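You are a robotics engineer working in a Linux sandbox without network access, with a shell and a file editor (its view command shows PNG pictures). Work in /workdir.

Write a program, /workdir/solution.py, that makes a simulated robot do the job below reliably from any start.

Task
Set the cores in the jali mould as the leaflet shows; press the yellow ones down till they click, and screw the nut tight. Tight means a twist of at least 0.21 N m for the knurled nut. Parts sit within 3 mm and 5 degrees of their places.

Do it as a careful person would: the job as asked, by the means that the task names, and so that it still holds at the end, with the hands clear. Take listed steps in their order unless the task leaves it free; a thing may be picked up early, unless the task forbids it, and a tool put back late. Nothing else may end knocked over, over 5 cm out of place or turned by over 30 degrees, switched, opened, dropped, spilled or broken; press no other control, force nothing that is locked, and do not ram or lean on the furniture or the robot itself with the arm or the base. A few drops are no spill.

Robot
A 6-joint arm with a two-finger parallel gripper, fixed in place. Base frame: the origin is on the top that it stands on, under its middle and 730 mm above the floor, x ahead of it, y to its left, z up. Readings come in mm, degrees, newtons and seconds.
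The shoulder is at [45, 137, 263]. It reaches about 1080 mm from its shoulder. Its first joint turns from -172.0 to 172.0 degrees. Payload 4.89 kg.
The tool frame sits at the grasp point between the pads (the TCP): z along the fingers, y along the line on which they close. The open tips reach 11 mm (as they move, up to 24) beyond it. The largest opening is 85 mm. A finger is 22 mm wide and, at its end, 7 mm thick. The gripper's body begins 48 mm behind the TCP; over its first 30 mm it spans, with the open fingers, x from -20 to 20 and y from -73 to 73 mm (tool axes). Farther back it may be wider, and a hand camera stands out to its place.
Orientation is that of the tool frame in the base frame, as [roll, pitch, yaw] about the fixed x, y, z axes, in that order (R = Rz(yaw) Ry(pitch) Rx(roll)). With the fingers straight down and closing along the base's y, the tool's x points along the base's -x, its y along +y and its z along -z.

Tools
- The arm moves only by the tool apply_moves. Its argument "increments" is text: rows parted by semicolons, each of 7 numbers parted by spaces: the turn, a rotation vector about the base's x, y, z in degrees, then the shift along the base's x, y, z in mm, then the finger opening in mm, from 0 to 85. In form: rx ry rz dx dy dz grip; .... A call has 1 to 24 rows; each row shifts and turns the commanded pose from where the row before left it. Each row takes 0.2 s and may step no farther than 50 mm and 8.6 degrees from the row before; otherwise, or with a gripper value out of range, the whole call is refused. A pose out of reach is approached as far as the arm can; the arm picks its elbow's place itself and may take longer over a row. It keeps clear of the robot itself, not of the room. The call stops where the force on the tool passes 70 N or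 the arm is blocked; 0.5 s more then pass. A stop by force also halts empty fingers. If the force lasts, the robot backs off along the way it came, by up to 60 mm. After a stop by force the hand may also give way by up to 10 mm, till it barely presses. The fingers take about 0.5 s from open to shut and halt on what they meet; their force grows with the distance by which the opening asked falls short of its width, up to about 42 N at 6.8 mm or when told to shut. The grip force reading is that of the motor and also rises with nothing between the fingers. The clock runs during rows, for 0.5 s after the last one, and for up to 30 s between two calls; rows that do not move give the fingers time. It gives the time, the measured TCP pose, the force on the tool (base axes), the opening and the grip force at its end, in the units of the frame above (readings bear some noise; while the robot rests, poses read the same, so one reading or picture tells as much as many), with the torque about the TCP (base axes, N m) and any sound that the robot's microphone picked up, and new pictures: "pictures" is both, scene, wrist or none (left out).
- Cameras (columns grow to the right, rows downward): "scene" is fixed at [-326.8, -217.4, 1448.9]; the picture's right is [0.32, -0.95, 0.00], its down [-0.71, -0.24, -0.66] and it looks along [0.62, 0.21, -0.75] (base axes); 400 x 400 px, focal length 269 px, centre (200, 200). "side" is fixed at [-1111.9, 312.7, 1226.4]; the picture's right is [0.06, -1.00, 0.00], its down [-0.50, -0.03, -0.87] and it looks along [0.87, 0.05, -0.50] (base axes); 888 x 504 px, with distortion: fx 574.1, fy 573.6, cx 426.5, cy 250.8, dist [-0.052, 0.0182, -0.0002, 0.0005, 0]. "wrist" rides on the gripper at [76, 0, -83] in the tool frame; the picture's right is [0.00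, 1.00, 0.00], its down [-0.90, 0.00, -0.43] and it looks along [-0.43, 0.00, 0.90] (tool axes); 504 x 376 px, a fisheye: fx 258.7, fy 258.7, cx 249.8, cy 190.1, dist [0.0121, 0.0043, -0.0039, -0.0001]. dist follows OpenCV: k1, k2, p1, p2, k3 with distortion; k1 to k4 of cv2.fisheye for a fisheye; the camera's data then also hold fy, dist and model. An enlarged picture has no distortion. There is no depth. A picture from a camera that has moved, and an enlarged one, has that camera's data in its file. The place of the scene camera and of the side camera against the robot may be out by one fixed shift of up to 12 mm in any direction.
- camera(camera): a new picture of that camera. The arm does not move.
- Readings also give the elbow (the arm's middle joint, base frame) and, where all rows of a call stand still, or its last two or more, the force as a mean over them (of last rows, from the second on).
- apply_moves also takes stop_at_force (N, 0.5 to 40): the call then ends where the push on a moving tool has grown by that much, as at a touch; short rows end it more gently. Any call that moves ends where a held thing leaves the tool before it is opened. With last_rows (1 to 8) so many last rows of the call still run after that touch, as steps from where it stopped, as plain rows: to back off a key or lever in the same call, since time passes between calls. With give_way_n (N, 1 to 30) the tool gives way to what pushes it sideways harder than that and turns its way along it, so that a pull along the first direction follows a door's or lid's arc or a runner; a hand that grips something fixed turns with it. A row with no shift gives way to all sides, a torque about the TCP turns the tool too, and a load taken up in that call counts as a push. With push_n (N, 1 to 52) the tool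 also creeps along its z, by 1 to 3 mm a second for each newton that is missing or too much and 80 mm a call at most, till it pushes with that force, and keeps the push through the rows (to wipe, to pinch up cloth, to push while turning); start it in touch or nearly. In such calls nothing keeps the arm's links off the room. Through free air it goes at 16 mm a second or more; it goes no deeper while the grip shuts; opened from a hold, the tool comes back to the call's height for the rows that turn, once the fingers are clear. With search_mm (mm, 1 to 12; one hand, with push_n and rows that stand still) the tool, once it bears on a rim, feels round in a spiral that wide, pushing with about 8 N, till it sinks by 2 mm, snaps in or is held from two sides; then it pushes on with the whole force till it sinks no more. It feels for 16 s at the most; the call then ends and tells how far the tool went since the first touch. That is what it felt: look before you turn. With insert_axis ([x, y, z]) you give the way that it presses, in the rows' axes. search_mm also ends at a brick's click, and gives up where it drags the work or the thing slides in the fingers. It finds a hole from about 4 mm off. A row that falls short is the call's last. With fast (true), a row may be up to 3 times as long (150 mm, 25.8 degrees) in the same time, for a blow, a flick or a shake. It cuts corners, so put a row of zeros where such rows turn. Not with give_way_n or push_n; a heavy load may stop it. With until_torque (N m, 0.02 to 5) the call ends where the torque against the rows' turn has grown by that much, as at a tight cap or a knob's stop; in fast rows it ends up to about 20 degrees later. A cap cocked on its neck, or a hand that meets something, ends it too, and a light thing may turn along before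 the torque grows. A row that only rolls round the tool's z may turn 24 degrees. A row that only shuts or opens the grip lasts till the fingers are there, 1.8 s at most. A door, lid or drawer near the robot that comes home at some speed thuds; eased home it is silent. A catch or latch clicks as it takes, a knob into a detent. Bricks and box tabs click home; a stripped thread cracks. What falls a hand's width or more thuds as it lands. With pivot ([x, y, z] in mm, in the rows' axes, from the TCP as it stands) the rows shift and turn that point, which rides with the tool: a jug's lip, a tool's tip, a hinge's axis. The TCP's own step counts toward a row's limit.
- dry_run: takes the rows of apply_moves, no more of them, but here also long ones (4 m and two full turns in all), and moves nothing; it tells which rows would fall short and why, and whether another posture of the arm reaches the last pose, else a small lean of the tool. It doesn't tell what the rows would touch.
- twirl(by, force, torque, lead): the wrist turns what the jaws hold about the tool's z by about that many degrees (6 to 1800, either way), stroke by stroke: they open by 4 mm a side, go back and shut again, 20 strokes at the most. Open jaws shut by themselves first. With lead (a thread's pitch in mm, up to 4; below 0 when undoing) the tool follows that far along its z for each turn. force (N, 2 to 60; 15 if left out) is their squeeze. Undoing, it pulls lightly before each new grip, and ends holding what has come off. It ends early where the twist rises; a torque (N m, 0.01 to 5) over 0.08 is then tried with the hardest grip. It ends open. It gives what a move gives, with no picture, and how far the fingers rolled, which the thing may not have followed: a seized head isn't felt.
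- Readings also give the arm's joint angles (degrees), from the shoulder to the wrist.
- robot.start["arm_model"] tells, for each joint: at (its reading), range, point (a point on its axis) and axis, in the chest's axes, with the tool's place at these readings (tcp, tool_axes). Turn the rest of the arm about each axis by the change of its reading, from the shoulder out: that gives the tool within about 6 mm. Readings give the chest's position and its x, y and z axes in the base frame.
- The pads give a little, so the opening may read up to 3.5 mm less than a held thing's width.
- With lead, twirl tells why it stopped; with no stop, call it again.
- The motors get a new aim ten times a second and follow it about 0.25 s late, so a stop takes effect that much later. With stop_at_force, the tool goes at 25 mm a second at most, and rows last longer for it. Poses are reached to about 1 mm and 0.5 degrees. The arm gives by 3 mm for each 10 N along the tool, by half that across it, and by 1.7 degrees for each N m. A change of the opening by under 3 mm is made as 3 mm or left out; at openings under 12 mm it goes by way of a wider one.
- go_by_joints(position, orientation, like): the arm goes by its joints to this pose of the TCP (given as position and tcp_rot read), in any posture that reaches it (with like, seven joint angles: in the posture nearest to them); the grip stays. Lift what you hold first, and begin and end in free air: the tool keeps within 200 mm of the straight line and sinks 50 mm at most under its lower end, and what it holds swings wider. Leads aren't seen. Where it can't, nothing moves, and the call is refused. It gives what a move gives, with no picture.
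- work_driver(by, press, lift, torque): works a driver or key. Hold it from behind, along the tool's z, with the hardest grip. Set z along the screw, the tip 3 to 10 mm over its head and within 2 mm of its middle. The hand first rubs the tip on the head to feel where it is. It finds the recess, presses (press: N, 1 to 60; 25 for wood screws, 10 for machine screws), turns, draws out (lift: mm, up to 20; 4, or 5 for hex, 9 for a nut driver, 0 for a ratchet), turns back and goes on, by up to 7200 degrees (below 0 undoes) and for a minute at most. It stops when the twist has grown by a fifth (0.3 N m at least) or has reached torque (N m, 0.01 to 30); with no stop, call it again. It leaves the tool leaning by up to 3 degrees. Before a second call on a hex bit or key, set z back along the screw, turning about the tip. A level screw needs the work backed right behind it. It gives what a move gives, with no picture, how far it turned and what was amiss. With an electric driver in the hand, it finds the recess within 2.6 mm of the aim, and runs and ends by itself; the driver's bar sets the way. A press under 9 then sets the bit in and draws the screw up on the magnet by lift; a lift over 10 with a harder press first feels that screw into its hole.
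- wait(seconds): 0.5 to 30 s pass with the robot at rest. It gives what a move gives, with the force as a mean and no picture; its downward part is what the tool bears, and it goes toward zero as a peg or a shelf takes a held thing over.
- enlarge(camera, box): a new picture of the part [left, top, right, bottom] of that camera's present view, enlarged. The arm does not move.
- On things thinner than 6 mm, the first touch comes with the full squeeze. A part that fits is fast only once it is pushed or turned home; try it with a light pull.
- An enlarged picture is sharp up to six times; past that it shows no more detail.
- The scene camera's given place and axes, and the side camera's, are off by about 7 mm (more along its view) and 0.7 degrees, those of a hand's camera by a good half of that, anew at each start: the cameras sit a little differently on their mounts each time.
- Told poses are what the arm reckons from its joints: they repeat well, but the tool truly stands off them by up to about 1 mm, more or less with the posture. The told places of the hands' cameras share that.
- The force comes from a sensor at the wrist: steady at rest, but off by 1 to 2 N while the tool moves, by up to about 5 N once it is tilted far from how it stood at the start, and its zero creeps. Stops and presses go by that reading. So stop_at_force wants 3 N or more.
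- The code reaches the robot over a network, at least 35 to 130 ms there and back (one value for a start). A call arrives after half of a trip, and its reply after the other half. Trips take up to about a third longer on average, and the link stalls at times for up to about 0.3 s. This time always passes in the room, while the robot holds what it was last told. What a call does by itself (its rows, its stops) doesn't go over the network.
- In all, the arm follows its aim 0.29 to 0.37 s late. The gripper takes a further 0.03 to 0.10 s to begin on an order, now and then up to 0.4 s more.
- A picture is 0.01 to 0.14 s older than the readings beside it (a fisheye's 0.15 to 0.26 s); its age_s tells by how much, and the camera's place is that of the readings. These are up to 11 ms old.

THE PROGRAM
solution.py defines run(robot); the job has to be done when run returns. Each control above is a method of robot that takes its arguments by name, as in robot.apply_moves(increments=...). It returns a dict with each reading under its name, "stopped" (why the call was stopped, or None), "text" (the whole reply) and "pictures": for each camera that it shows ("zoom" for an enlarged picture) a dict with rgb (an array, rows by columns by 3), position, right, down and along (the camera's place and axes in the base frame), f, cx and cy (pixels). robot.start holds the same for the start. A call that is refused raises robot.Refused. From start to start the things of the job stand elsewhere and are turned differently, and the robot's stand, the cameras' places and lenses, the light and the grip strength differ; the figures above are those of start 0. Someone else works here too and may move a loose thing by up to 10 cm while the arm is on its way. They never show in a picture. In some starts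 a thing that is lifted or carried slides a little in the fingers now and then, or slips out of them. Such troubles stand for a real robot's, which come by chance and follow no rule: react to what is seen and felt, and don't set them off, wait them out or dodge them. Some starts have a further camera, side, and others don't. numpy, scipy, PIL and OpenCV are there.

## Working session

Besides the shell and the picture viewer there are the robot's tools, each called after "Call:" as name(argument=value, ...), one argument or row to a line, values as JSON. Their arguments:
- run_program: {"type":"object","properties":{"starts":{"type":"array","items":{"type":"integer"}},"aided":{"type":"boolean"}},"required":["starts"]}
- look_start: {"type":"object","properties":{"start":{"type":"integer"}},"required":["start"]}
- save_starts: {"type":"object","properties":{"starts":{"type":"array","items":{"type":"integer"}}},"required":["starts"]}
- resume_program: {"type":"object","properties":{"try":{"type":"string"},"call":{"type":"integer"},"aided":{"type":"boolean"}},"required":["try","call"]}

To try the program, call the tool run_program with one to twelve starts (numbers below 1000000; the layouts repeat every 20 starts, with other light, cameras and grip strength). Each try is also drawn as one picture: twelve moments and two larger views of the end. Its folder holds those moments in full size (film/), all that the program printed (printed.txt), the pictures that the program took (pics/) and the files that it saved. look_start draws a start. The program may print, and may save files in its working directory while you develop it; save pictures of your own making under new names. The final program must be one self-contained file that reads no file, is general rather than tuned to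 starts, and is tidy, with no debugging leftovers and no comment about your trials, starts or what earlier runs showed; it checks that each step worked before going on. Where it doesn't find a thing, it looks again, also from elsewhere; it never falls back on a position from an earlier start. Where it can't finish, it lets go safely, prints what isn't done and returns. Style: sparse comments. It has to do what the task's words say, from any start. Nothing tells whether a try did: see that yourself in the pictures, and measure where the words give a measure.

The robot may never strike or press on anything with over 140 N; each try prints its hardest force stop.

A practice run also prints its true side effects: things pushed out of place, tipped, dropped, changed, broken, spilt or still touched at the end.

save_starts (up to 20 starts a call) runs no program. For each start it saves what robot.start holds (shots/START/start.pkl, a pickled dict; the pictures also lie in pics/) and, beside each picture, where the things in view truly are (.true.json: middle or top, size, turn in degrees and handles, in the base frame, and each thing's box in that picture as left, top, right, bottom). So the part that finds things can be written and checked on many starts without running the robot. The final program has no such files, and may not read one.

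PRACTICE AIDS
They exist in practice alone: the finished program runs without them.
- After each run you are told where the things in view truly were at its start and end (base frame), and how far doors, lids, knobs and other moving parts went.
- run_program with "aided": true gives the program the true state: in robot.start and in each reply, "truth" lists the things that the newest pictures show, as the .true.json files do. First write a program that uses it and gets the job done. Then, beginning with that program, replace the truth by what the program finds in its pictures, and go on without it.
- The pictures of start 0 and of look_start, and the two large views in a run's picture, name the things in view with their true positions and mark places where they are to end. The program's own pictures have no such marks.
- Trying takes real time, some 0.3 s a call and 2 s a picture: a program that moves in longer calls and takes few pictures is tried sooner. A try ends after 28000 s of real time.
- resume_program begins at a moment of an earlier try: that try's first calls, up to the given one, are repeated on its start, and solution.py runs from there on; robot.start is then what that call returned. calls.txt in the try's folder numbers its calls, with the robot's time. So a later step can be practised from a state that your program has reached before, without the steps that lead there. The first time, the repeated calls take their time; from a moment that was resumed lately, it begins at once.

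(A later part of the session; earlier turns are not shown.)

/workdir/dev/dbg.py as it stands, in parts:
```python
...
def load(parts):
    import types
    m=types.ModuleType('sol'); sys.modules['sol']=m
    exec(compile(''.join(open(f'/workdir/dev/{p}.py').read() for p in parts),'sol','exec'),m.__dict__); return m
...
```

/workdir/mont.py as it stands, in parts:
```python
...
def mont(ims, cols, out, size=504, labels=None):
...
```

```bash
cd /workdir && cat dev/p2_models.py dev/p3_vision.py dev/dbg.py mont.py
```

```text
# ---------------------------------------------------------------- the things of the job

FLOOR, PIN_TOP, WALL_TOP, STUD_TOP = 4.0, 24.0, 44.0, 74.0
WALL_IN, WALL_OUT, FLANGE = 125.0, 128.0, 140.0
BODY, KNOB_TOP = 40.0, 58.0


def petal_outline():
    x = np.linspace(50, -50, 25)
    y = np.sqrt(74.0 ** 2 - x ** 2) - 53.0
    return np.r_[np.c_[x, y], np.c_[-x, -y]]


def fan_outline():
    a = np.linspace(0, np.pi, 25)
    return np.c_[40 * np.cos(a), 28 * np.sin(a) - 12]


def knob(radius):
    return Prism(ring(radius, 24), [(BODY, 1), (KNOB_TOP - 1.5, 1), (KNOB_TOP - 0.4, 0.93), (KNOB_TOP, 0.8)])


@dataclass(eq=False)
class Kind:
    """A sort of part. Its frame sits in the middle of its base, z toward the knob."""
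    name: str
    tint: tuple
    solids: list
    holes: list
    period: float
    seats: list

    def __post_init__(self):
        self.corners = np.vstack([s.corners for s in self.solids])
        self.height = self.corners[:, 2].max()
        self.middle = np.array([0, 0, 0.4 * self.height if self.height > BODY else self.height / 2])
        self.radius = norm(self.corners - self.middle).max()

    def edges(self, eye):
        """Edge points seen from the eye: place, direction, outward side, length, sort."""
        out = []
        for s in self.solids:
            ray = unit(eye - s.points)
            left, right = (ray * s.left).sum(1), (ray * s.right).sum(1)
            rim = left * right < 0
            keep = rim | (s.sharp & (left > 0.1) & (right > 0.1))
            for other in self.solids:
                if other is not s:
                    keep[keep] = ~other.hides(s.points[keep], eye, -0.05)
                    rim[keep] &= ~other.hides(s.points[keep], s.points[keep] - 300 * ray[keep])
                    rim[keep] &= other.distance(s.points[keep]) > 0.1
            out.append((s.points[keep], s.tangents[keep], (s.left + s.right)[keep], s.lengths[keep],
                        np.where(rim[keep], OUTLINE, CREASE)))
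        for x, z, radius, facing in self.holes:
            if facing * unit(eye - [x, 0, z])[2] > 0.25:
                P, tangents, lengths = along_outline(np.c_[ring(radius, 20) + [x, 0], np.full(20, z)], 2.0)
                keep = ~np.any([s.hides(P, eye, -0.05) for s in self.solids], 0)
                out.append((P[keep], tangents[keep], (P - [x, 0, z])[keep], 1.5 * lengths[keep],
                            np.full(keep.sum(), DARK_INSIDE)))
        return [np.concatenate(column) for column in zip(*out)]


OUTLINE, CREASE, DARK_INSIDE, LIGHT_INSIDE = range(4)


def seats_around(radius, first, turned):
    return [flat(0, 0, first + 90 * k) @ flat(radius, 0, turned, FLOOR) for k in range(4)]


def through(xs, top, radius):
    return [(x, z, radius, facing) for x in xs for z, facing in ((0.0, -1), (top, 1))]


UPRIGHT = [(0, 1), (BODY, 1)]
CENTRE = Kind('centre core', (-0.32, -0.13),
              [Prism(ring(24), UPRIGHT), Prism(ring(14), [(BODY, 1), (52, 1)])],
              through([0], 52, 4.6), 0, [flat(0, 0, 0, FLOOR)])
NUT = Kind('knurled nut', (0.20, -0.72), [Prism(ring(15, 12), [(0, 1), (16, 1)])],
           through([0], 16, 4.3), 30, [flat(0, 0, 0, FLOOR + 52)])
ROUND = Kind('yellow core', (0.13, -0.58), [Prism(ring(12, 32), UPRIGHT), knob(7.5)],
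             [(0, 0.0, 3.5, -1)], 0, seats_around(54, 0, 0))
PETAL = Kind('petal core', (0.66, 0.05), [Prism(petal_outline(), UPRIGHT), knob(7)],
             through([-24, 24], BODY, 3.6), 180, seats_around(90, 45, 0))
FAN = Kind('fan core', (-0.30, 0.43), [Prism(fan_outline(), UPRIGHT), knob(7)],
           through([-20, 20], BODY, 3.6), 360, seats_around(95, 0, 90))
LEAFLET_ORDER = (CENTRE, NUT, ROUND, PETAL, FAN)


@dataclass(eq=False)
class Part:
    kind: Kind
    pose: np.ndarray

    @property
    def middle(self):
        return apply(self.pose, self.kind.middle)

    @property
    def solids(self):
        return [(self.pose, s) for s in self.kind.solids]


class MouldShape:
    """The mould's frame lies on the table under the stud."""
    middle = np.zeros(3)
    tint = None

    def __init__(self):
        wall = box((WALL_IN, WALL_OUT), (-WALL_OUT, WALL_OUT), (0, WALL_TOP)).corners
        self.walls = [Convex(apply(flat(0, 0, 90 * k), wall)) for k in range(4)]
        self.plate = box((-FLANGE, FLANGE), (-FLANGE, FLANGE), (0, FLOOR))
        self.stud = Prism(ring(4, 8), [(0, 1), (STUD_TOP, 1)])
        self.pins = [Prism(ring(3, 6) + apply(seat, [x, 0, 0])[:2], [(0, 1), (PIN_TOP, 1)])
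                     for kind in (ROUND, PETAL, FAN) for seat in kind.seats for x in {h[0] for h in kind.holes}]
        self.marks = [apply(seat, np.c_[outline, np.zeros(len(outline))])
                      for kind, outline in ((PETAL, petal_outline()), (FAN, fan_outline())) for seat in kind.seats]
        self.mark_edges = [np.concatenate(c) for c in zip(*(along_outline(m, 4.0) for m in self.marks))]
        rim = np.array([[1, 1, 0], [-1, 1, 0], [-1, -1, 0], [1, -1, 0]]) * WALL_OUT + EZ * WALL_TOP
        self.rim_edges = along_outline(rim, 6.0)

    def edges(self, eye):
        P, tangents, lengths = self.mark_edges
        keep = ~np.any([s.hides(P, eye, 0.5) for s in self.walls + [self.stud]], 0)
        out = [(P[keep], tangents[keep], np.cross(tangents, EZ)[keep], lengths[keep],
                np.full(keep.sum(), LIGHT_INSIDE))]
        P, tangents, lengths = self.rim_edges
        outward = np.cross(tangents, EZ)
        keep = (unit(P - eye) * outward).sum(1) > 0.3
        out.append((P[keep], tangents[keep], outward[keep], 0.3 * lengths[keep], np.full(keep.sum(), DARK_INSIDE)))
        return [np.concatenate(column) for column in zip(*out)]


MOULD = MouldShape()


# ---------------------------------------------------------------- the hand

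def tip_reach(width):
    """How far the fingertips reach beyond the TCP at an opening."""
    return 24.5 - 57.15 * (1 - np.sqrt(1 - (width / 114.3 - 0.096) ** 2))


def finger_joints(width):
    """(y, z) of a finger's inner and outer knuckle and of the roots of their links."""
    half, tip = width / 2, tip_reach(width)
    s = width / 85
    return np.array([[half + 7.5, tip - 45], [half + 24.5, tip - 51], [13, -79], [54 + 8 * s ** 0.6, -64 - 24 * s]])


def hand_solids(width):
    """What hides things from the wrist camera, in the tool frame."""
    half, tip = width / 2, tip_reach(width)
    inner, outer, inner_root, outer_root = finger_joints(width)
    square = np.array(list(itertools.product((-6.5, 6.5), repeat=2)))
    out = [box((-20, 20), (-24, 24), (-90, -49))]
    for side in (1, -1):
        out.append(box((-11, 11), (side * half, side * (half + 7)), (tip - 38, tip)))
        out.append(box((-7.5, 7.5), (side * (half + 7), side * (half + 13.5)), (tip - 40, tip - 6)))
        for a, b, wide in ((inner, outer, 14), (inner, inner_root, 19), (outer, outer_root, 13)):
            out.append(Convex([(x, side * y, z) for x in (-wide, wide) for y, z in np.r_[a + square, b + square]]))
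    return out


# ---------------------------------------------------------------- pictures

def chroma(rgb):
    logs = np.log(np.asarray(rgb, np.float32) + 8)
    return logs[..., [0, 2]] - logs[..., [1, 1]]


def sample(image, uv):
    uv = np.asarray(uv, np.float32)
    return cv2.remap(image, uv[..., 0], uv[..., 1], cv2.INTER_LINEAR, borderMode=cv2.BORDER_REPLICATE)


class View:
    """A picture with its camera's pose and the pose and opening of the hand that took it."""

    def __init__(self, picture, tool, mount, width, table_tint):
        self.rgb = np.asarray(picture['rgb'], np.float32)
        self.grey = self.rgb.mean(2)
        self.size = np.array(self.grey.shape[::-1])
        self.f = np.array([picture['f'], picture.get('fy', picture['f'])])
        self.centre = np.array([picture['cx'], picture['cy']]) - 0.5
        self.fisheye = picture['dist'] if picture.get('model') == 'fisheye' else None
        self.tool, self.camera = tool, tool @ mount
        self.hand = [(tool, s) for s in hand_solids(width)]
        self.table_tint = table_tint
        self._tinted = {}

    @property
    def eye(self):
        return self.camera[:3, 3]

    def _bent(self, angle):
        return angle * np.polyval([*self.fisheye[::-1], 1], angle ** 2)

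    def project(self, P, camera=None):
        v = apply(inv(self.camera if camera is None else camera), P)
        if self.fisheye is None:
            return v[..., :2] / np.maximum(v[..., 2:], 1e-3) * self.f + self.centre
        angle = np.minimum(np.arctan2(norm(v[..., :2]), v[..., 2]), 1.5)
        return unit(v[..., :2]) * self._bent(angle)[..., None] * self.f + self.centre

    def ray(self, uv):
        xy = (np.asarray(uv, float) - self.centre) / self.f
        if self.fisheye is None:
            return self.camera[:3, :3] @ unit([*xy, 1])
        angle = np.interp(norm(xy), self._bent(np.linspace(0, 1.5, 150)), np.linspace(0, 1.5, 150))
        return self.camera[:3, :3] @ [*(unit(xy) * np.sin(angle)), np.cos(angle)]

    def inside(self, uv, border=3):
        ok = ((uv >= border) & (uv < self.size - border - 1)).all(-1)
        return ok if self.fisheye is None else ok & (norm((uv - self.centre) / self.f) < 1.02)

    def pixel(self, P):
        """The size of a pixel at a point."""
        return norm(P - self.eye) / self.f[0]

    def hidden(self, P, solids=(), grown=1.0):
        out = np.zeros(len(P), bool)
        if len(P) == 0:
            return out
        rays = unit(P - self.eye)
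        for T, s in [*self.hand, *solids]:
            to = apply(T, s.middle) - self.eye
            near = ~out & (norm(np.cross(rays, to)) < s.radius + 3 * grown)
            if near.any():
                back = inv(T)
                out[near] = s.hides(apply(back, P[near]), apply(back, self.eye), grown)
        return out

    def shows(self, P, solids=()):
        return self.inside(self.project(P)) & ~self.hidden(P, solids)

    def tinted(self, tint):
        """For each pixel, from 0 to 1, how much it has the tint."""
        if tint not in self._tinted:
            c = chroma(cv2.GaussianBlur(self.rgb, (0, 0), 0.6)) - self.table_tint
            way = np.array(tint) / np.dot(tint, tint)
            along, across = c @ way, np.abs(c @ [way[1], -way[0]])
            level = along - 1.5 * np.maximum(across - 0.12 - 0.15 * along, 0)
            self._tinted[tint] = np.clip((level - 0.15) / 0.7, 0, 1).astype(np.float32)
        return self._tinted[tint]


# ---------------------------------------------------------------- fitting outlines

@dataclass
class Match:
    """Edge points of a model and the picture's edges nearest to them."""
    view: View
    points: np.ndarray
    normals: np.ndarray
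    targets: np.ndarray
    weights: np.ndarray
    lengths: np.ndarray
    pixel: float

    def misses(self, T, camera=None):
        uv = self.view.project(apply(T, self.points), camera)
        return ((uv - self.targets) * self.normals).sum(1) * self.pixel


def match_edges(view, shape, T, reach, covers=()):
    P, tangents, outward, lengths, sorts = shape.edges(apply(inv(T), view.eye))
    uv = view.project(apply(T, P))
    step = (view.project(apply(T, P + 0.1 * tangents)) - uv) * 10
    along = unit(step)
    normals = np.c_[along[:, 1], -along[:, 0]]
    normals *= np.where(((view.project(apply(T, P + 0.1 * outward)) - uv) * normals).sum(1) < 0, -1, 1)[:, None]
    pixel = view.pixel(apply(T, shape.middle))
    keep = view.inside(uv)
    keep[keep] = ~view.hidden(apply(T, P[keep]), covers, 0.7 + 0.5 * pixel)
    if not keep.any():
        return None
    lengths = (lengths * np.minimum(norm(step) * pixel, 1))[keep]
    P, uv, along, normals, sorts = P[keep], uv[keep], along[keep], normals[keep], sorts[keep, None]

    span = max(reach / pixel, 2.0)
    spacing = max(0.5, span / 24)
    lag = max(1, int(round(1 / spacing)))
    count = int(np.ceil(span / spacing)) + lag + 1
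    offsets = np.arange(-count, count + 1) * spacing
    line = uv[:, None] + normals[:, None] * offsets[:, None]

    def slope(image):
        values = sum(sample(image, line + along[:, None] * s) for s in (-1, 0, 1)) / 3
        return values[:, 2 * lag:] - values[:, :-2 * lag], values[:, 2 * lag:] + values[:, :-2 * lag]

    change, level = slope(view.rgb)
    level = level.mean(2) + 30
    brighter, contrast = 2 * change.mean(2) / level, 2 * norm(change) / np.sqrt(3) / level
    strength = np.where(sorts == DARK_INSIDE, brighter, np.where(sorts == LIGHT_INSIDE, -brighter, 0.0)) / 0.35
    if shape.tint:
        fading = -slope(view.tinted(shape.tint))[0]
        strength = np.where(sorts == OUTLINE, 1.5 * fading + contrast * np.where(fading > -0.02, 2.5, 0), strength)
        strength = np.where(sorts == CREASE, np.abs(brighter) / 0.2 * (reach < 1.6), strength)
    offsets = offsets[lag:-lag]
    peaks = (strength[:, 1:-1] >= strength[:, :-2]) & (strength[:, 1:-1] > strength[:, 2:])
    favour = np.clip(strength[:, 1:-1], 0, 1.5) * np.exp(-0.7 * (offsets[1:-1] / span) ** 2) * peaks
    rows, best = np.arange(len(P)), favour.argmax(1) + 1
    before, top, after = (strength[rows, best + k] for k in (-1, 0, 1))
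    found = offsets[best] + spacing * np.clip(0.5 * (after - before) / np.maximum(2 * top - before - after, 1e-6), -1, 1)
    weights = np.clip((top - 0.15) / 0.5, 0, 1) * (favour.max(1) > 0) * lengths
    return Match(view, P, normals, uv + normals * found[:, None], weights, lengths * np.where(sorts[:, 0] == CREASE, 0.4, 1),
                 pixel)


FREE = (20, 20, 20, 20, 20, 20)
RESTING = (30, 30, 0.001, 0.001, 0.001, 60)


def fit_pose(views, shape, T, reach, freedom=FREE, covers=()):
    """Refines a pose. Returns it, the share of the model's edges found, and the length of those in view."""
    stiffness = np.diag(1 / np.square(freedom))
    finest = max(0.5, min(v.pixel(apply(T, shape.middle)) for v in views))
    reaches = [r for r in (reach, reach, reach * 0.7, reach * 0.5, reach * 0.3, reach * 0.2) if r > finest] + [finest] * 3
    for r in reaches:
        matches = [m for m in (match_edges(v, shape, T, r, covers) for v in views) if m]
        if not matches:
            return T, 0.0, 0.0
        weights = np.concatenate([m.weights / max(m.pixel, 0.2) ** 2 for m in matches])
        scale = np.concatenate([np.full(len(m.points), max(0.3 * r, 0.6 * m.pixel)) for m in matches])

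        def misses(x):
            moved = nudged(T, x, shape.middle)
            return np.concatenate([m.misses(moved) for m in matches])

        start, x = misses(np.zeros(6)), np.zeros(6)
        J = np.column_stack([(misses(e * 0.01) - start) / 0.01 for e in np.eye(6)])
        for _ in range(6):
            w = weights / (1 + ((start + J @ x) / scale) ** 2) ** 1.5
            x = -np.linalg.solve(J.T * w @ J + 100 * stiffness, J.T * w @ start)
        T = nudged(T, x, shape.middle)
    seen = sum(m.lengths.sum() for m in matches)
    hit = sum(np.minimum(2 * m.weights, m.lengths)[np.abs(m.misses(T)) < 0.25 + 0.6 * m.pixel].sum() for m in matches)
    return T, hit / max(seen, 1e-6), seen / len(views)
import numpy as np, cv2, pickle, sys, importlib.util
np.set_printoptions(precision=2, suppress=True, linewidth=170)
sys.path.insert(0,'/workdir')
from mont import mont
def load(parts):
    import types
    m=types.ModuleType('sol'); sys.modules['sol']=m
    exec(compile(''.join(open(f'/workdir/dev/{p}.py').read() for p in parts),'sol','exec'),m.__dict__); return m
def overlay(S,view,items,scale=1,covers=()):
    im=np.clip(view.rgb,0,255).astype(np.uint8)
    if scale!=1: im=cv2.resize(im,None,fx=scale,fy=scale,interpolation=cv2.INTER_CUBIC)
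    for shape,T in items:
        P,_,_,_,so=shape.edges(S.apply(S.inv(T),view.eye)); W=S.apply(T,P); h=view.hidden(W,covers)
        for p,s,hh in zip(view.project(W),so,h):
            if hh: continue
            c=[(0,255,0),(0,255,255),(255,0,255),(255,0,0)][s]
            cv2.circle(im,tuple(int(v) for v in ((p+.5)*scale-.5)*16),12,c,-1,cv2.LINE_AA,4)
    return im
import cv2, numpy as np
def mont(ims, cols, out, size=504, labels=None):
    o=[]
    for k,i in enumerate(ims):
        if i.ndim==2: i=np.dstack([i]*3)
        h,w=i.shape[:2]; s=size/max(h,w)
        i=cv2.resize(i,None,fx=s,fy=s,interpolation=cv2.INTER_AREA if s<1 else cv2.INTER_CUBIC) if s!=1 else i.copy()
        c=np.zeros((size,size,3),np.uint8); c[:i.shape[0],:i.shape[1]]=i[:size,:size]
        if labels: cv2.putText(c,str(labels[k]),(4,16),0,0.5,(255,0,255),1,cv2.LINE_AA)
        o.append(c)
    while len(o)%cols: o.append(np.zeros_like(o[0]))
    cv2.imwrite(out,np.vstack([np.hstack(o[r:r+cols]) for r in range(0,len(o),cols)])[:,:,::-1])
```

```bash
cd /workdir && cat dev/e3.py dev/t2.py dev/t3.py dev/expbase.py; cat shots/1/*wrist*.true.json 2>/dev/null | head -c 3000; ls shots/1 shots/1/pics
```

```text
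import pickle, time
np.set_printoptions(precision=2, suppress=True, linewidth=150)
MOUNT0=pose(np.array([[0,1,0],[-0.9026,0,-0.4305],[-0.4305,0,0.9026]]).T,[76.8,0,-84.8])
def run(robot):
    rng=np.random.default_rng(1)
    st={'r':robot.start,'g':85}
    def meas(): return pose(Rotation.from_euler('xyz',st['r']['tcp_rot'],degrees=True).as_matrix(),st['r']['position'])
    st['aim']=meas(); log=[]
    def go(T,step=45,settle=2,tag='',quiet=False):
        A=st['aim']; d,a=apart(A,T); n=int(max(1,np.ceil(d/step),np.ceil(a/8)))
        row=[*(turn_of(T[:3,:3]@A[:3,:3].T)/n),*((T[:3,3]-A[:3,3])/n),st['g']]
        rows=[row]*n+[[0]*6+[st['g']]]*settle
        for i in range(0,len(rows),24):
            st['r']=robot.apply_moves(increments=';'.join(' '.join('%.4f'%v for v in r) for r in rows[i:i+24]))
            if st['r']['stopped']: print('STOP',st['r']['stopped']); st['aim']=meas(); return
        st['aim']=T; M=meas()
        if not quiet: print(tag,st['r']['t'],M[:3,3]-T[:3,3],turn_of(M[:3,:3]@T[:3,:3].T),st['r']['joint angles'])
    def zoom(tg,sz,tag):
        w=robot.start['pictures']['wrist']; v=apply(inv(meas()@MOUNT0),tg)
        th=np.arctan2(norm(v[:2]),v[2]); uv=unit(v[:2])*th*w['f']+[w['cx'],w['cy']]; h=sz/2/norm(v)*w['f']
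        box=[int(max(0,uv[0]-h)),int(max(0,uv[1]-h)),int(min(504,uv[0]+h)),int(min(376,uv[1]+h))]
        r=robot.enlarge(camera='wrist',box=box); log.append((tag,st['r'],r['pictures']['zoom']))
    def aimat(tg,dist,R,off=-0.25): 
        cam=np.array(tg)-R@unit([off,0,1])*dist; return pose(R,cam-R@MOUNT0[:3,3])
    th={t['name']:t for t in json_truth(robot)}
    M=np.array([550,-340,4.])
    for yaw,lean,tw,d in [(0,0,0,330),(-90,0,0,330),(-170,0,0,330),(80,0,0,330),(0,25,0,330),(-40,25,-140,330),(40,25,60,330),(-90,20,-90,300),(0,0,0,240),(-90,0,0,240),(0,0,0,450)]:
        if yaw==80: go(aimat(M,330,downward(-40)))
        go(aimat(M,d,downward(yaw,lean,tw)),settle=3,tag='cal'); zoom(M,300,'cal')
    for i in range(8):
        P=M+[*rng.uniform(-90,90,2),90]; R=downward(rng.uniform(-90,60))
        go(pose(R,P+[0,0,60]),tag='A',settle=0); go(pose(R,P+[0,0,60]),tag='  wait',settle=2)
        go(pose(R,P+[0,0,60]),tag='  wait',settle=6)
        go(pose(R,P+[0.5,-0.4,20]),tag='  down40',step=12,settle=2)
        go(pose(R,P+[0.5,-0.4,10]),tag='  down10',step=3,settle=2)
    go(pose(downward(0),[400,-300,200]))
    for name,p,sz,views in [('nut',[203,-276,8],50,[(-150,0,0),(-150,40,-150),(-150,55,-150),(170,50,170)]),('green',[337,-401,26],80,[(170,45,170)])]:
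        for yaw,lean,tw in views:
            if yaw==170: yaw=-190
            go(pose(downward(-100),[300,-300,250]),quiet=True) if lean==0 else 0
            go(aimat(p,200,downward(yaw,lean,tw),-0.5),settle=3); zoom(p,sz,name)
    pickle.dump(log,open('log.pkl','wb'))
def json_truth(robot): return []
from dbg import *
import re,io,contextlib
S=load(['p1_geom','e3'])
st=pickle.load(open('/workdir/shots/1/start.pkl','rb'))
class Fake:
    start=st
    def __init__(s): s.rows=[]
    def apply_moves(s,increments):
        s.rows.append(np.array([[float(v) for v in r.split()] for r in increments.split(';')])); return st
    def enlarge(s,**k): return {'pictures':{'zoom':None}}
f=Fake(); import os; os.chdir('/tmp')
with contextlib.redirect_stdout(io.StringIO()): S.run(f)
for q in (0.1,0.5,1):
    e=np.cumsum([ (np.round(r[:,3:6]/q)*q-r[:,3:6]).sum(0) for r in f.rows],0)
    print(q, e[[0,1,2,3,4,5,6,7,8,9,10,11,12,20,30,40,50]].round(1).tolist())
for r in f.rows[:13]: print(len(r), r[0])
from dbg import *
from scipy.optimize import least_squares
from scipy.spatial.transform import Rotation as Rot
S=load(['p1_geom','p2_models','p3_vision'])
L=pickle.load(open('/workdir/runs/006_start1/log.pkl','rb'))[:11]
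L4=pickle.load(open('/workdir/runs/004_start1/log.pkl','rb')); L+= [L4[i] for i in (1,7,13,20)]
hx=np.array([0.2,-2.0,2.0,0.03,0.2,-0.3])
X=S.pose(Rot.from_matrix(np.array([[0,1,0],[-0.9026,0,-0.4305],[-0.4305,0,0.9026]]).T).as_matrix(),[76.8,0,-84.8])
D=[]
for tag,r,w in L:
    C=S.pose(Rot.from_matrix(np.c_[w['right'],w['down'],w['along']]).as_matrix(),w['position'])
    v=S.View(w,C@S.inv(X),X@S.pose(S.turn(hx[3:]),hx[:3]),85,np.array([0.04,-0.15]))
    T,q,n=S.fit_pose([v],S.MOULD,S.flat(550,-340,0,2),4)
    Tt=S.pose(Rot.from_euler('xyz',r['tcp_rot'],degrees=True).as_matrix(),r['position'])
    A=C@S.inv(X)
    print(T[:3,3],S.turn_of(T),round(q,2),'cam-tcp',A[:3,3]-Tt[:3,3],S.turn_of(A@S.inv(Tt)),r['joint angles'])
    D.append((A,Tt,S.pose(A[:3,:3],Tt[:3,3]),S.inv(v.camera)@T,S.match_edges(v,S.MOULD,T,0.5)))
for k,name in enumerate(['cam','tcp','mix']):
    def f(x):
        Xn=X@S.pose(S.turn(x[3:6]),x[:3]); M=S.nudged(S.flat(550,-340,0),x[6:],np.zeros(3)); o=[]
        for d in D:
            E=d[k]@Xn@d[3]; o.append(np.r_[E[:3,3]-M[:3,3],S.turn_of(E@S.inv(M))*2])
        return np.ravel(o)
    o=least_squares(f,np.zeros(12)); print(name,o.x,np.std(o.fun.reshape(-1,6),0)); 
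    if k!=1: print(o.fun.reshape(-1,6)[:,:3].T)
import numpy as np, cv2, pickle, time
from scipy.spatial.transform import Rotation as Rot
np.set_printoptions(precision=2, suppress=True, linewidth=150)
def Rof(rpy): return Rot.from_euler('xyz', rpy, degrees=True).as_matrix()
def tool(yaw, tilt=0):
    return Rot.from_euler('z', yaw, degrees=True).as_matrix() @ Rot.from_euler('y', -tilt, degrees=True).as_matrix() @ np.diag([-1.,1,-1])
class A:
    def __init__(s, robot): s.robot=robot; s.r=robot.start; s.g=85; s.log=[]
    def show(s, tag=''):
        r=s.r; print(tag, 't',r['t'], r['position'], r['tcp_rot'], 'F',r['wrist_force'], r.get('mean force'), 'T', r['torque'], 'w',r['grip_width'], r['finger_force'], 'stop', r['stopped'])
    def rows(s, rows, **kw):
        s.r=s.robot.apply_moves(increments=';'.join(' '.join('%.4f'%v for v in r) for r in rows), **kw); return s.r
    def go(s, p, R=None, grip=None, step=45, settle=2, **kw):
        if grip is not None: s.g=grip
        R0=Rof(s.r['tcp_rot']); R=R0 if R is None else R
        rv = Rot.from_matrix(R @ R0.T).as_rotvec(degrees=True); d = np.array(p,float) - s.r['position']
        n = int(max(1, np.ceil(np.linalg.norm(d)/step), np.ceil(np.linalg.norm(rv)/8)))
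        rows=[[*(rv/n), *(d/n), s.g]]*n+[[0]*6+[s.g]]*settle
        for i in range(0,len(rows),24):
            s.rows(rows[i:i+24], **kw)
            if s.r['stopped']: break
        return s.r
    def grip(s,g): s.g=g; return s.rows([[0]*6+[g]])
    def zoom(s, cam, tg, sz, tag):
        w=s.robot.start['pictures'][cam]
        if cam=='wrist':
            R=Rof(s.r['tcp_rot']); Ct=np.array([[0,1,0],[-0.9025,0,-0.4308],[-0.4308,0,0.9025]]).T
            v=(R@Ct).T@(np.array(tg)-s.r['position']-R@[76.8,0,-84.8])
            th = np.arctan2(np.hypot(v[0], v[1]), v[2]); uv = v[:2]/np.hypot(v[0], v[1])*th*w['f'] + [w['cx'], w['cy']]
        else:
            d = np.array(tg) - w['position']; v = np.array([d@w['right'], d@w['down'], d@w['along']])
            uv=v[:2]/v[2]*w['f']+[w['cx'], w['cy']]
        h = sz/2/np.linalg.norm(v)*w['f']; H,W=w['rgb'].shape[:2]
        box = [int(max(0,uv[0]-h)), int(max(0,uv[1]-h)), int(min(W,uv[0]+h)), int(min(H,uv[1]+h))]
        r = s.robot.enlarge(camera=cam, box=box)
        s.log.append((tag, s.r, r['pictures']['zoom'])); return r
    def wide(s, tag):
        r = s.robot.camera(camera='wrist'); s.log.append((tag, s.r, r['pictures']['wrist'])); return r
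    def save(s): pickle.dump(s.log, open('log.pkl','wb'))
shots/1:
pics
start.pkl

shots/1/pics:
000_scene.json
000_scene.png
000_scene.true.json
000_side.json
000_side.png
000_side.true.json
000_wrist.json
000_wrist.png
000_wrist.true.json
```

View /workdir/runs/006_start1/film.png

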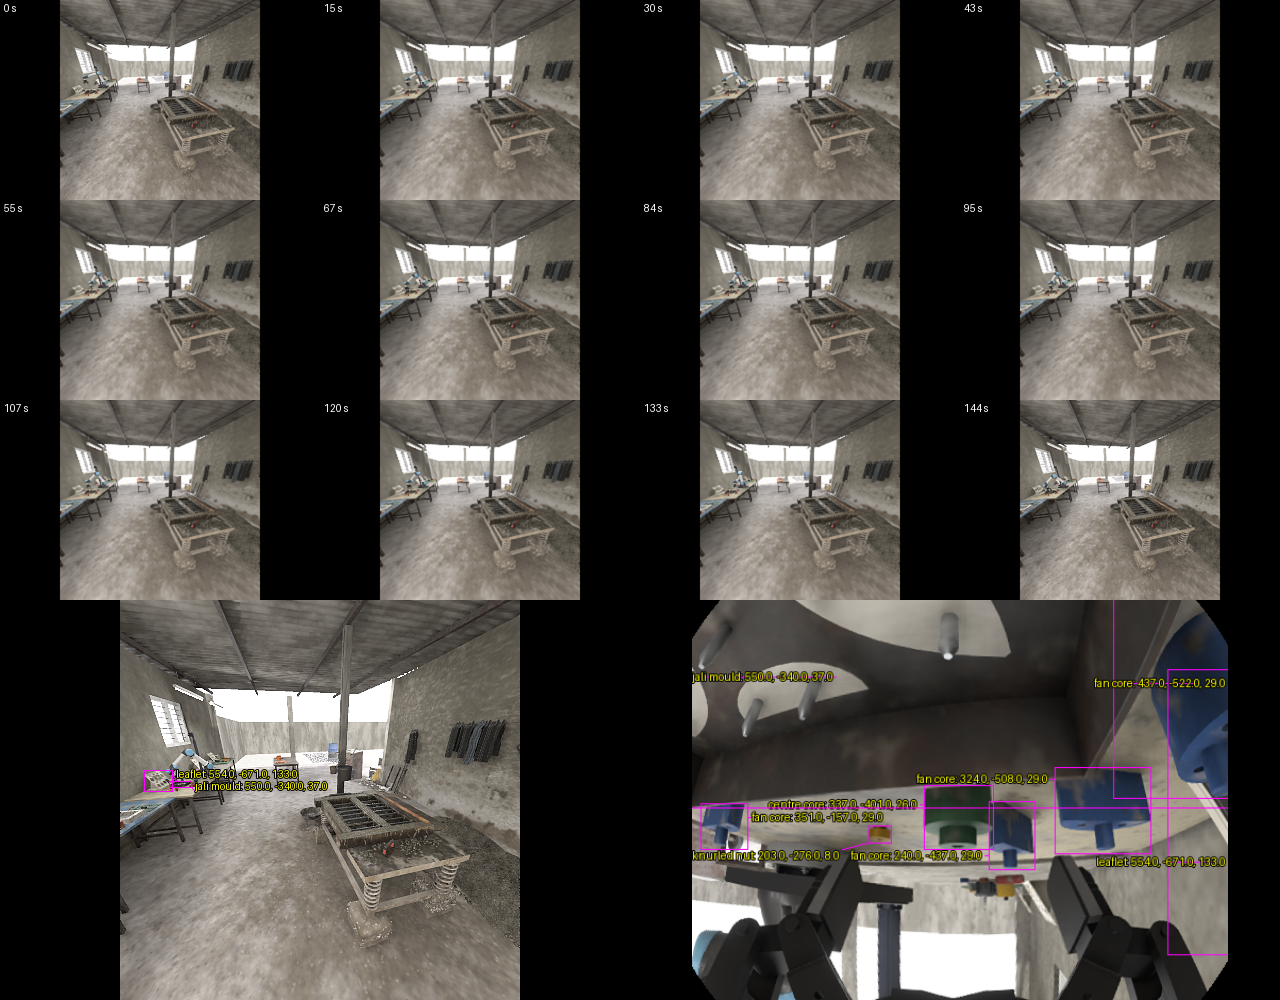

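```bash
cd /workdir && cat shots/1/pics/000_wrist.true.json | head -c 1500; echo; python3 - <<'E'
import json,glob
for s in range(20):
    d={}
    for f in glob.glob(f'shots/{s}/pics/*.true.json'):
        j=json.load(open(f))
        L=j if isinstance(j,list) else j.get('things',j)
        for t in L:
            d[(t['name'],tuple(t.get('middle',t.get('top'))))]=t
    print(s,len(d),[ (k[0][:3],k[1][:2]) for k in d if k[0][:3] in('jal','lea')], sorted(set(k[0] for k in d)))
E
cat runs/006_start1/printed.txt | tail -30 | cut -c1-400
```

```text
{"time_s": 0.0, "things": [{"name": "petal core", "centre": [589.0, -133.0, 29.0], "size": [100.0, 42.0, 58.0], "yaw": 54.0, "tilt": 0, "foot_top_z": [0.0, 58.0], "box": [388, 181, 426, 221]}, {"name": "petal core", "centre": [765.0, -70.0, 29.0], "size": [100.0, 42.0, 58.0], "yaw": -53.0, "tilt": 0, "foot_top_z": [0.0, 58.0], "box": [383, 250, 430, 288]}, {"name": "petal core", "centre": [769.0, -393.0, 29.0], "size": [100.0, 42.0, 58.0], "yaw": 175.0, "tilt": 0, "foot_top_z": [0.0, 58.0], "box": [256, 255, 279, 303]}, {"name": "petal core", "centre": [934.0, -243.0, 29.0], "size": [100.0, 42.0, 58.0], "yaw": 21.0, "tilt": 0, "foot_top_z": [0.0, 58.0], "box": [311, 305, 336, 340]}, {"name": "fan core", "centre": [351.0, -157.0, 29.0], "size": [80.0, 28.0, 58.0], "yaw": 100.0, "tilt": 0, "foot_top_z": [0.0, 58.0], "box": [391, 50, 449, 87]}, {"name": "fan core", "centre": [324.0, -508.0, 29.0], "size": [80.0, 28.0, 58.0], "yaw": 76.0, "tilt": 0, "foot_top_z": [0.0, 58.0], "box": [158, 15, 223, 51]}, {"name": "fan core", "centre": [240.0, -437.0, 29.0], "size": [80.0, 28.0, 58.0], "yaw": 25.0, "tilt": 0, "foot_top_z": [0.0, 58.0], "box": [218, -51, 258, 5]}, {"name": "fan core", "centre": [437.0, -522.0, 29.0], "size": [80.0, 28.0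, 58.0], "yaw": 17.0, "tilt": 0, "foot_top_z": [0.0, 58.0], "box": [161, 83, 201, 140]}, {"name": "centre core", "centre": [337.0, -401.0, 26.0], "size": [48.0, 48.0, 52.0], "yaw": -71.0, "tilt": 0, "foot_top_z": [0.0, 52.0], "box": [253, 19, 290, 56]
  wait 79.5 [-0.06  1.97  1.1 ] [-0.31 -0.05  0.08] [-51.3, 14.2, 0.0, 121.0, 135.4, 90.1, -42.1]
  wait 81.7 [0.04 1.97 1.1 ] [-0.31 -0.05  0.08] [-51.3, 14.2, 0.0, 121.0, 135.4, 90.1, -42.1]
  down40 83.8 [0.44 1.77 1.3 ] [-0.21 -0.07  0.08] [-51.3, 19.1, 0.0, 122.7, 142.0, 90.1, -42.0]
  down10 85.8 [0.64 1.87 1.3 ] [-0.31 -0.05  0.08] [-51.3, 20.3, 0.0, 123.0, 143.6, 90.1, -42.0]
A 87.6 [0.05 1.28 1.5 ] [-0.14  0.14 -0.18] [-46.2, 19.0, 0.0, 114.0, 132.9, 90.2, -1.5]
  wait 89.0 [-0.05  1.18  1.5 ] [-0.07  0.07 -0.18] [-46.2, 19.0, 0.0, 114.0, 132.9, 90.1, -1.6]
  wait 91.2 [-0.05  1.18  1.5 ] [-0.07  0.07 -0.18] [-46.2, 19.0, 0.0, 114.0, 132.9, 90.1, -1.6]
  down40 93.2 [0.15 1.58 1.1 ] [-0.07  0.07 -0.18] [-46.2, 23.4, 0.0, 115.7, 139.0, 90.1, -1.5]
  down10 95.3 [0.35 1.48 1.6 ] [-0.07  0.07 -0.18] [-46.2, 24.5, 0.0, 116.0, 140.4, 90.1, -1.5]
A 96.7 [0.27 1.87 1.  ] [0.1  0.17 0.23] [-52.3, 28.7, 0.0, 98.8, 127.3, 90.0, -23.0]
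  wait 98.2 [0.27 1.87 1.2 ] [-0.04  0.14  0.23] [-52.2, 28.6, 0.0, 98.9, 127.5, 90.1, -22.9]
  wait 100.4 [0.27 1.87 1.1 ] [-0.04  0.14  0.23] [-52.2, 28.6, 0.0, 98.9, 127.5, 90.1, -22.9]
  down40 102.4 [-0.03  1.97  1.8 ] [-0.04  0.14  0.23] [-52.2, 32.1, 0.0, 100.4, 132.5, 90.1, -22.9]
  down10 104.4 [-0.13  2.17  1.2 ] [-0.09  0.05  0.23] [-52.2, 33.1, 0.0, 100.8, 133.9, 90.1, -22.9]
A 106.6 [-0.02  1.78  1.1 ] [-0.13  0.05  0.15] [-54.4, 23.2, 0.0, 107.8, 131.0, 90.1, -77.1]
  wait 108.1 [0.18 1.88 1.  ] [-0.13  0.05  0.15] [-54.4, 23.2, 0.0, 107.7, 130.9, 90.1, -77.1]
  wait 110.3 [0.18 1.88 1.  ] [-0.13  0.05  0.15] [-54.4, 23.2, 0.0, 107.7, 130.9, 90.1, -77.1]
  down40 112.3 [-0.12  2.28  1.1 ] [-0.04  0.09  0.15] [-54.4, 27.1, 0.0, 109.3, 136.5, 90.1, -77.1]
  down10 114.3 [-0.22  2.08  1.1 ] [-0.13  0.05  0.15] [-54.4, 28.2, 0.0, 109.6, 137.9, 90.1, -77.1]
A 116.2 [0.03 1.97 0.7 ] [-0.33 -0.14  0.09] [-50.8, 21.5, 0.0, 110.4, 132.3, 90.1, -108.0]
  wait 117.6 [0.03 2.27 0.7 ] [-0.33 -0.14 -0.01] [-50.8, 21.5, 0.0, 110.4, 132.3, 90.1, -107.9]
  wait 119.8 [0.03 2.27 0.7 ] [-0.33 -0.14 -0.01] [-50.8, 21.5, 0.0, 110.4, 132.3, 90.1, -107.9]
  down40 121.8 [0.23 2.17 1.3 ] [-0.33 -0.14 -0.01] [-50.7, 25.6, 0.0, 112.0, 137.9, 90.1, -107.9]
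  down10 123.9 [-0.07  2.37  1.1 ] [-0.33 -0.14 -0.01] [-50.7, 26.7, 0.0, 112.3, 139.4, 90.1, -107.9]
 126.7 [0.1 2.1 0.8] [-0.1  0.1  0.1] [-58.4, 3.5, 0.0, 125.1, 128.5, 90.1, -58.5]
 133.3 [-0.15  1.88  1.11] [ 0.22  0.01 -0.1 ] [-85.9, -1.6, 0.0, 152.4, 150.6, 90.0, 64.2]
 136.1 [-0.16  2.12  0.85] [ 0.25  0.03 -0.09] [-46.5, 21.6, 0.0, 144.2, 154.3, 128.5, 107.6]
 138.0 [-0.42  2.14  0.39] [0.1  0.17 0.05] [-38.0, 32.1, 0.0, 137.1, 140.9, 139.5, 125.1]
 140.8 [0.02 1.93 0.81] [0.33 0.04 0.12] [-53.4, 32.6, 0.0, 117.7, 109.3, 121.7, 148.4]
 143.6 [-0.22  2.4   0.71] [-0.09 -0.09  0.17] [-51.7, 43.3, 0.0, 87.7, 94.4, 118.1, 147.6]Traceback (most recent call last):
  File "<stdin>", line 8, in <module>
TypeError: 'NoneType' object is not iterable
```

Call:
look_start(
  start=12,
)

```text
t: 0.0
position: [434.8, 289.6, 352.0]
tcp_rot: [179.9, 0.0, 180.0]
wrist_force: [0.0, 0.0, 0.0]
torque: [0.0, 0.0, 0.0]
grip_width: 85.0
finger_force: 0.0
joint angles: [21.2, -3.6, 0.0, 107.3, 103.8, 89.9, 21.2]
elbow: [32.9, -3.1, 687.2]
chest position: [0.1, 0.0, 262.9]
chest axes: [[1.0, -0.0002, 0.0], [0.0002, 1.0, 0.0], [0.0, 0.0, 1.0]]
pictures: runs/007_start12/pics/000_scene.png, runs/007_start12/pics/000_wrist.png, runs/007_start12/pics/000_side.png
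```

```bash
cd /workdir && cat > dev/truth.py <<'E'
import json,glob
def truth(s):
    d={}
    for f in glob.glob(f'/workdir/shots/{s}/pics/*.true.json'):
        for t in json.load(open(f))['things']:
            d[(t['name'],tuple(t.get('centre',t.get('top',()))))]=t
    return list(d.values())
E
python3 - <<'E'
import sys; sys.path.insert(0,'dev')
from truth import truth
import cv2, numpy as np, pickle
from mont import mont
ims=[]
for s in range(20):
    T=truth(s); print(s,len(T),sorted(set(t['name'] for t in T)-{'petal core','fan core','centre core','jali mould','leaflet','knurled nut','round core'}))
    im=np.full((500,500,3),255,np.uint8); k=500/2000
    f=lambda p:(int(250-p[1]*k),int(350-p[0]*k))
    for r in (280,925): cv2.circle(im,f((60,0)),int(r*k),(200,200,200),1)
    for t in T:
        c=t['centre']; sx,sy=t['size'][:2]; a=np.radians(t['yaw']); R=np.array([[np.cos(a),-np.sin(a)],[np.sin(a),np.cos(a)]])
        if t.get('tilt',0)>45: sx,sy=t['size'][2],t['size'][1]
        P=np.array([[1,1],[-1,1],[-1,-1],[1,-1]])*[sx/2,sy/2]@R.T+c[:2]
        col={'pet':(220,0,0),'fan':(0,0,220),'cen':(0,150,0),'jal':(80,80,80),'lea':(200,0,200),'knu':(255,128,0)}.get(t['name'][:3],(200,200,0))
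        cv2.polylines(im,[np.array([f(p) for p in P])],True,col,2 if t['name'][:3] not in('jal','lea') else 1)
    st=pickle.load(open(f'shots/{s}/start.pkl','rb')); cv2.circle(im,f(st['position']),4,(0,0,0),-1); cv2.circle(im,f((60,0)),15,(0,0,0),1)
    ims.append(im)
mont(ims,5,'m.png',400,list(range(20)))
print([t for t in truth(1) if t['name'][:3] not in ('pet','fan')])
E
```

```text
0 14 ['small round core']
1 16 ['small round core']
2 14 ['small round core']
3 16 ['small round core']
4 14 ['small round core']
5 15 ['small round core']
6 15 ['small round core']
7 14 ['small round core']
8 15 ['small round core']
9 16 ['small round core']
10 15 ['small round core']
11 15 ['small round core']
12 15 ['small round core']
13 15 ['small round core']
14 16 ['small round core']
15 15 ['small round core']
16 15 ['small round core']
17 15 ['small round core']
18 15 ['small round core']
19 16 ['small round core']
[{'name': 'centre core', 'centre': [337.0, -401.0, 26.0], 'size': [48.0, 48.0, 52.0], 'yaw': -71.0, 'tilt': 0, 'foot_top_z': [0.0, 52.0]}, {'name': 'small round core', 'centre': [904.0, -358.0, 12.0], 'size': [24.0, 24.0, 58.0], 'yaw': 142.0, 'tilt': 90, 'foot_top_z': [0.0, 24.0]}, {'name': 'small round core', 'centre': [794.0, -301.0, 12.0], 'size': [24.0, 24.0, 58.0], 'yaw': 76.0, 'tilt': 90, 'foot_top_z': [0.0, 24.0]}, {'name': 'small round core', 'centre': [777.0, -218.0, 12.0], 'size': [24.0, 24.0, 58.0], 'yaw': -115.0, 'tilt': 90, 'foot_top_z': [0.0, 24.0]}, {'name': 'small round core', 'centre': [774.0, -503.0, 12.0], 'size': [24.0, 24.0, 58.0], 'yaw': -15.0, 'tilt': 90, 'foot_top_z': [0.0, 24.0]}, {'name': 'knurled nut', 'centre': [203.0, -276.0, 8.0], 'size': [30.0, 30.0, 16.0], 'yaw': 110.0, 'tilt': 0, 'foot_top_z': [0.0, 16.0]}, {'name': 'jali mould', 'centre':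 [550.0, -340.0, 37.0], 'size': [280.0, 280.0, 74.0], 'yaw': 180.0, 'tilt': 0, 'foot_top_z': [0.0, 74.0], 'box': [49, 181, 71, 187]}, {'name': 'leaflet', 'centre': [554.0, -671.0, 133.0], 'size': [420.0, 193.0, 265.0], 'yaw': -179.0, 'tilt': 0, 'foot_top_z': [0.0, 265.0], 'box': [24, 170, 52, 191]}]
```

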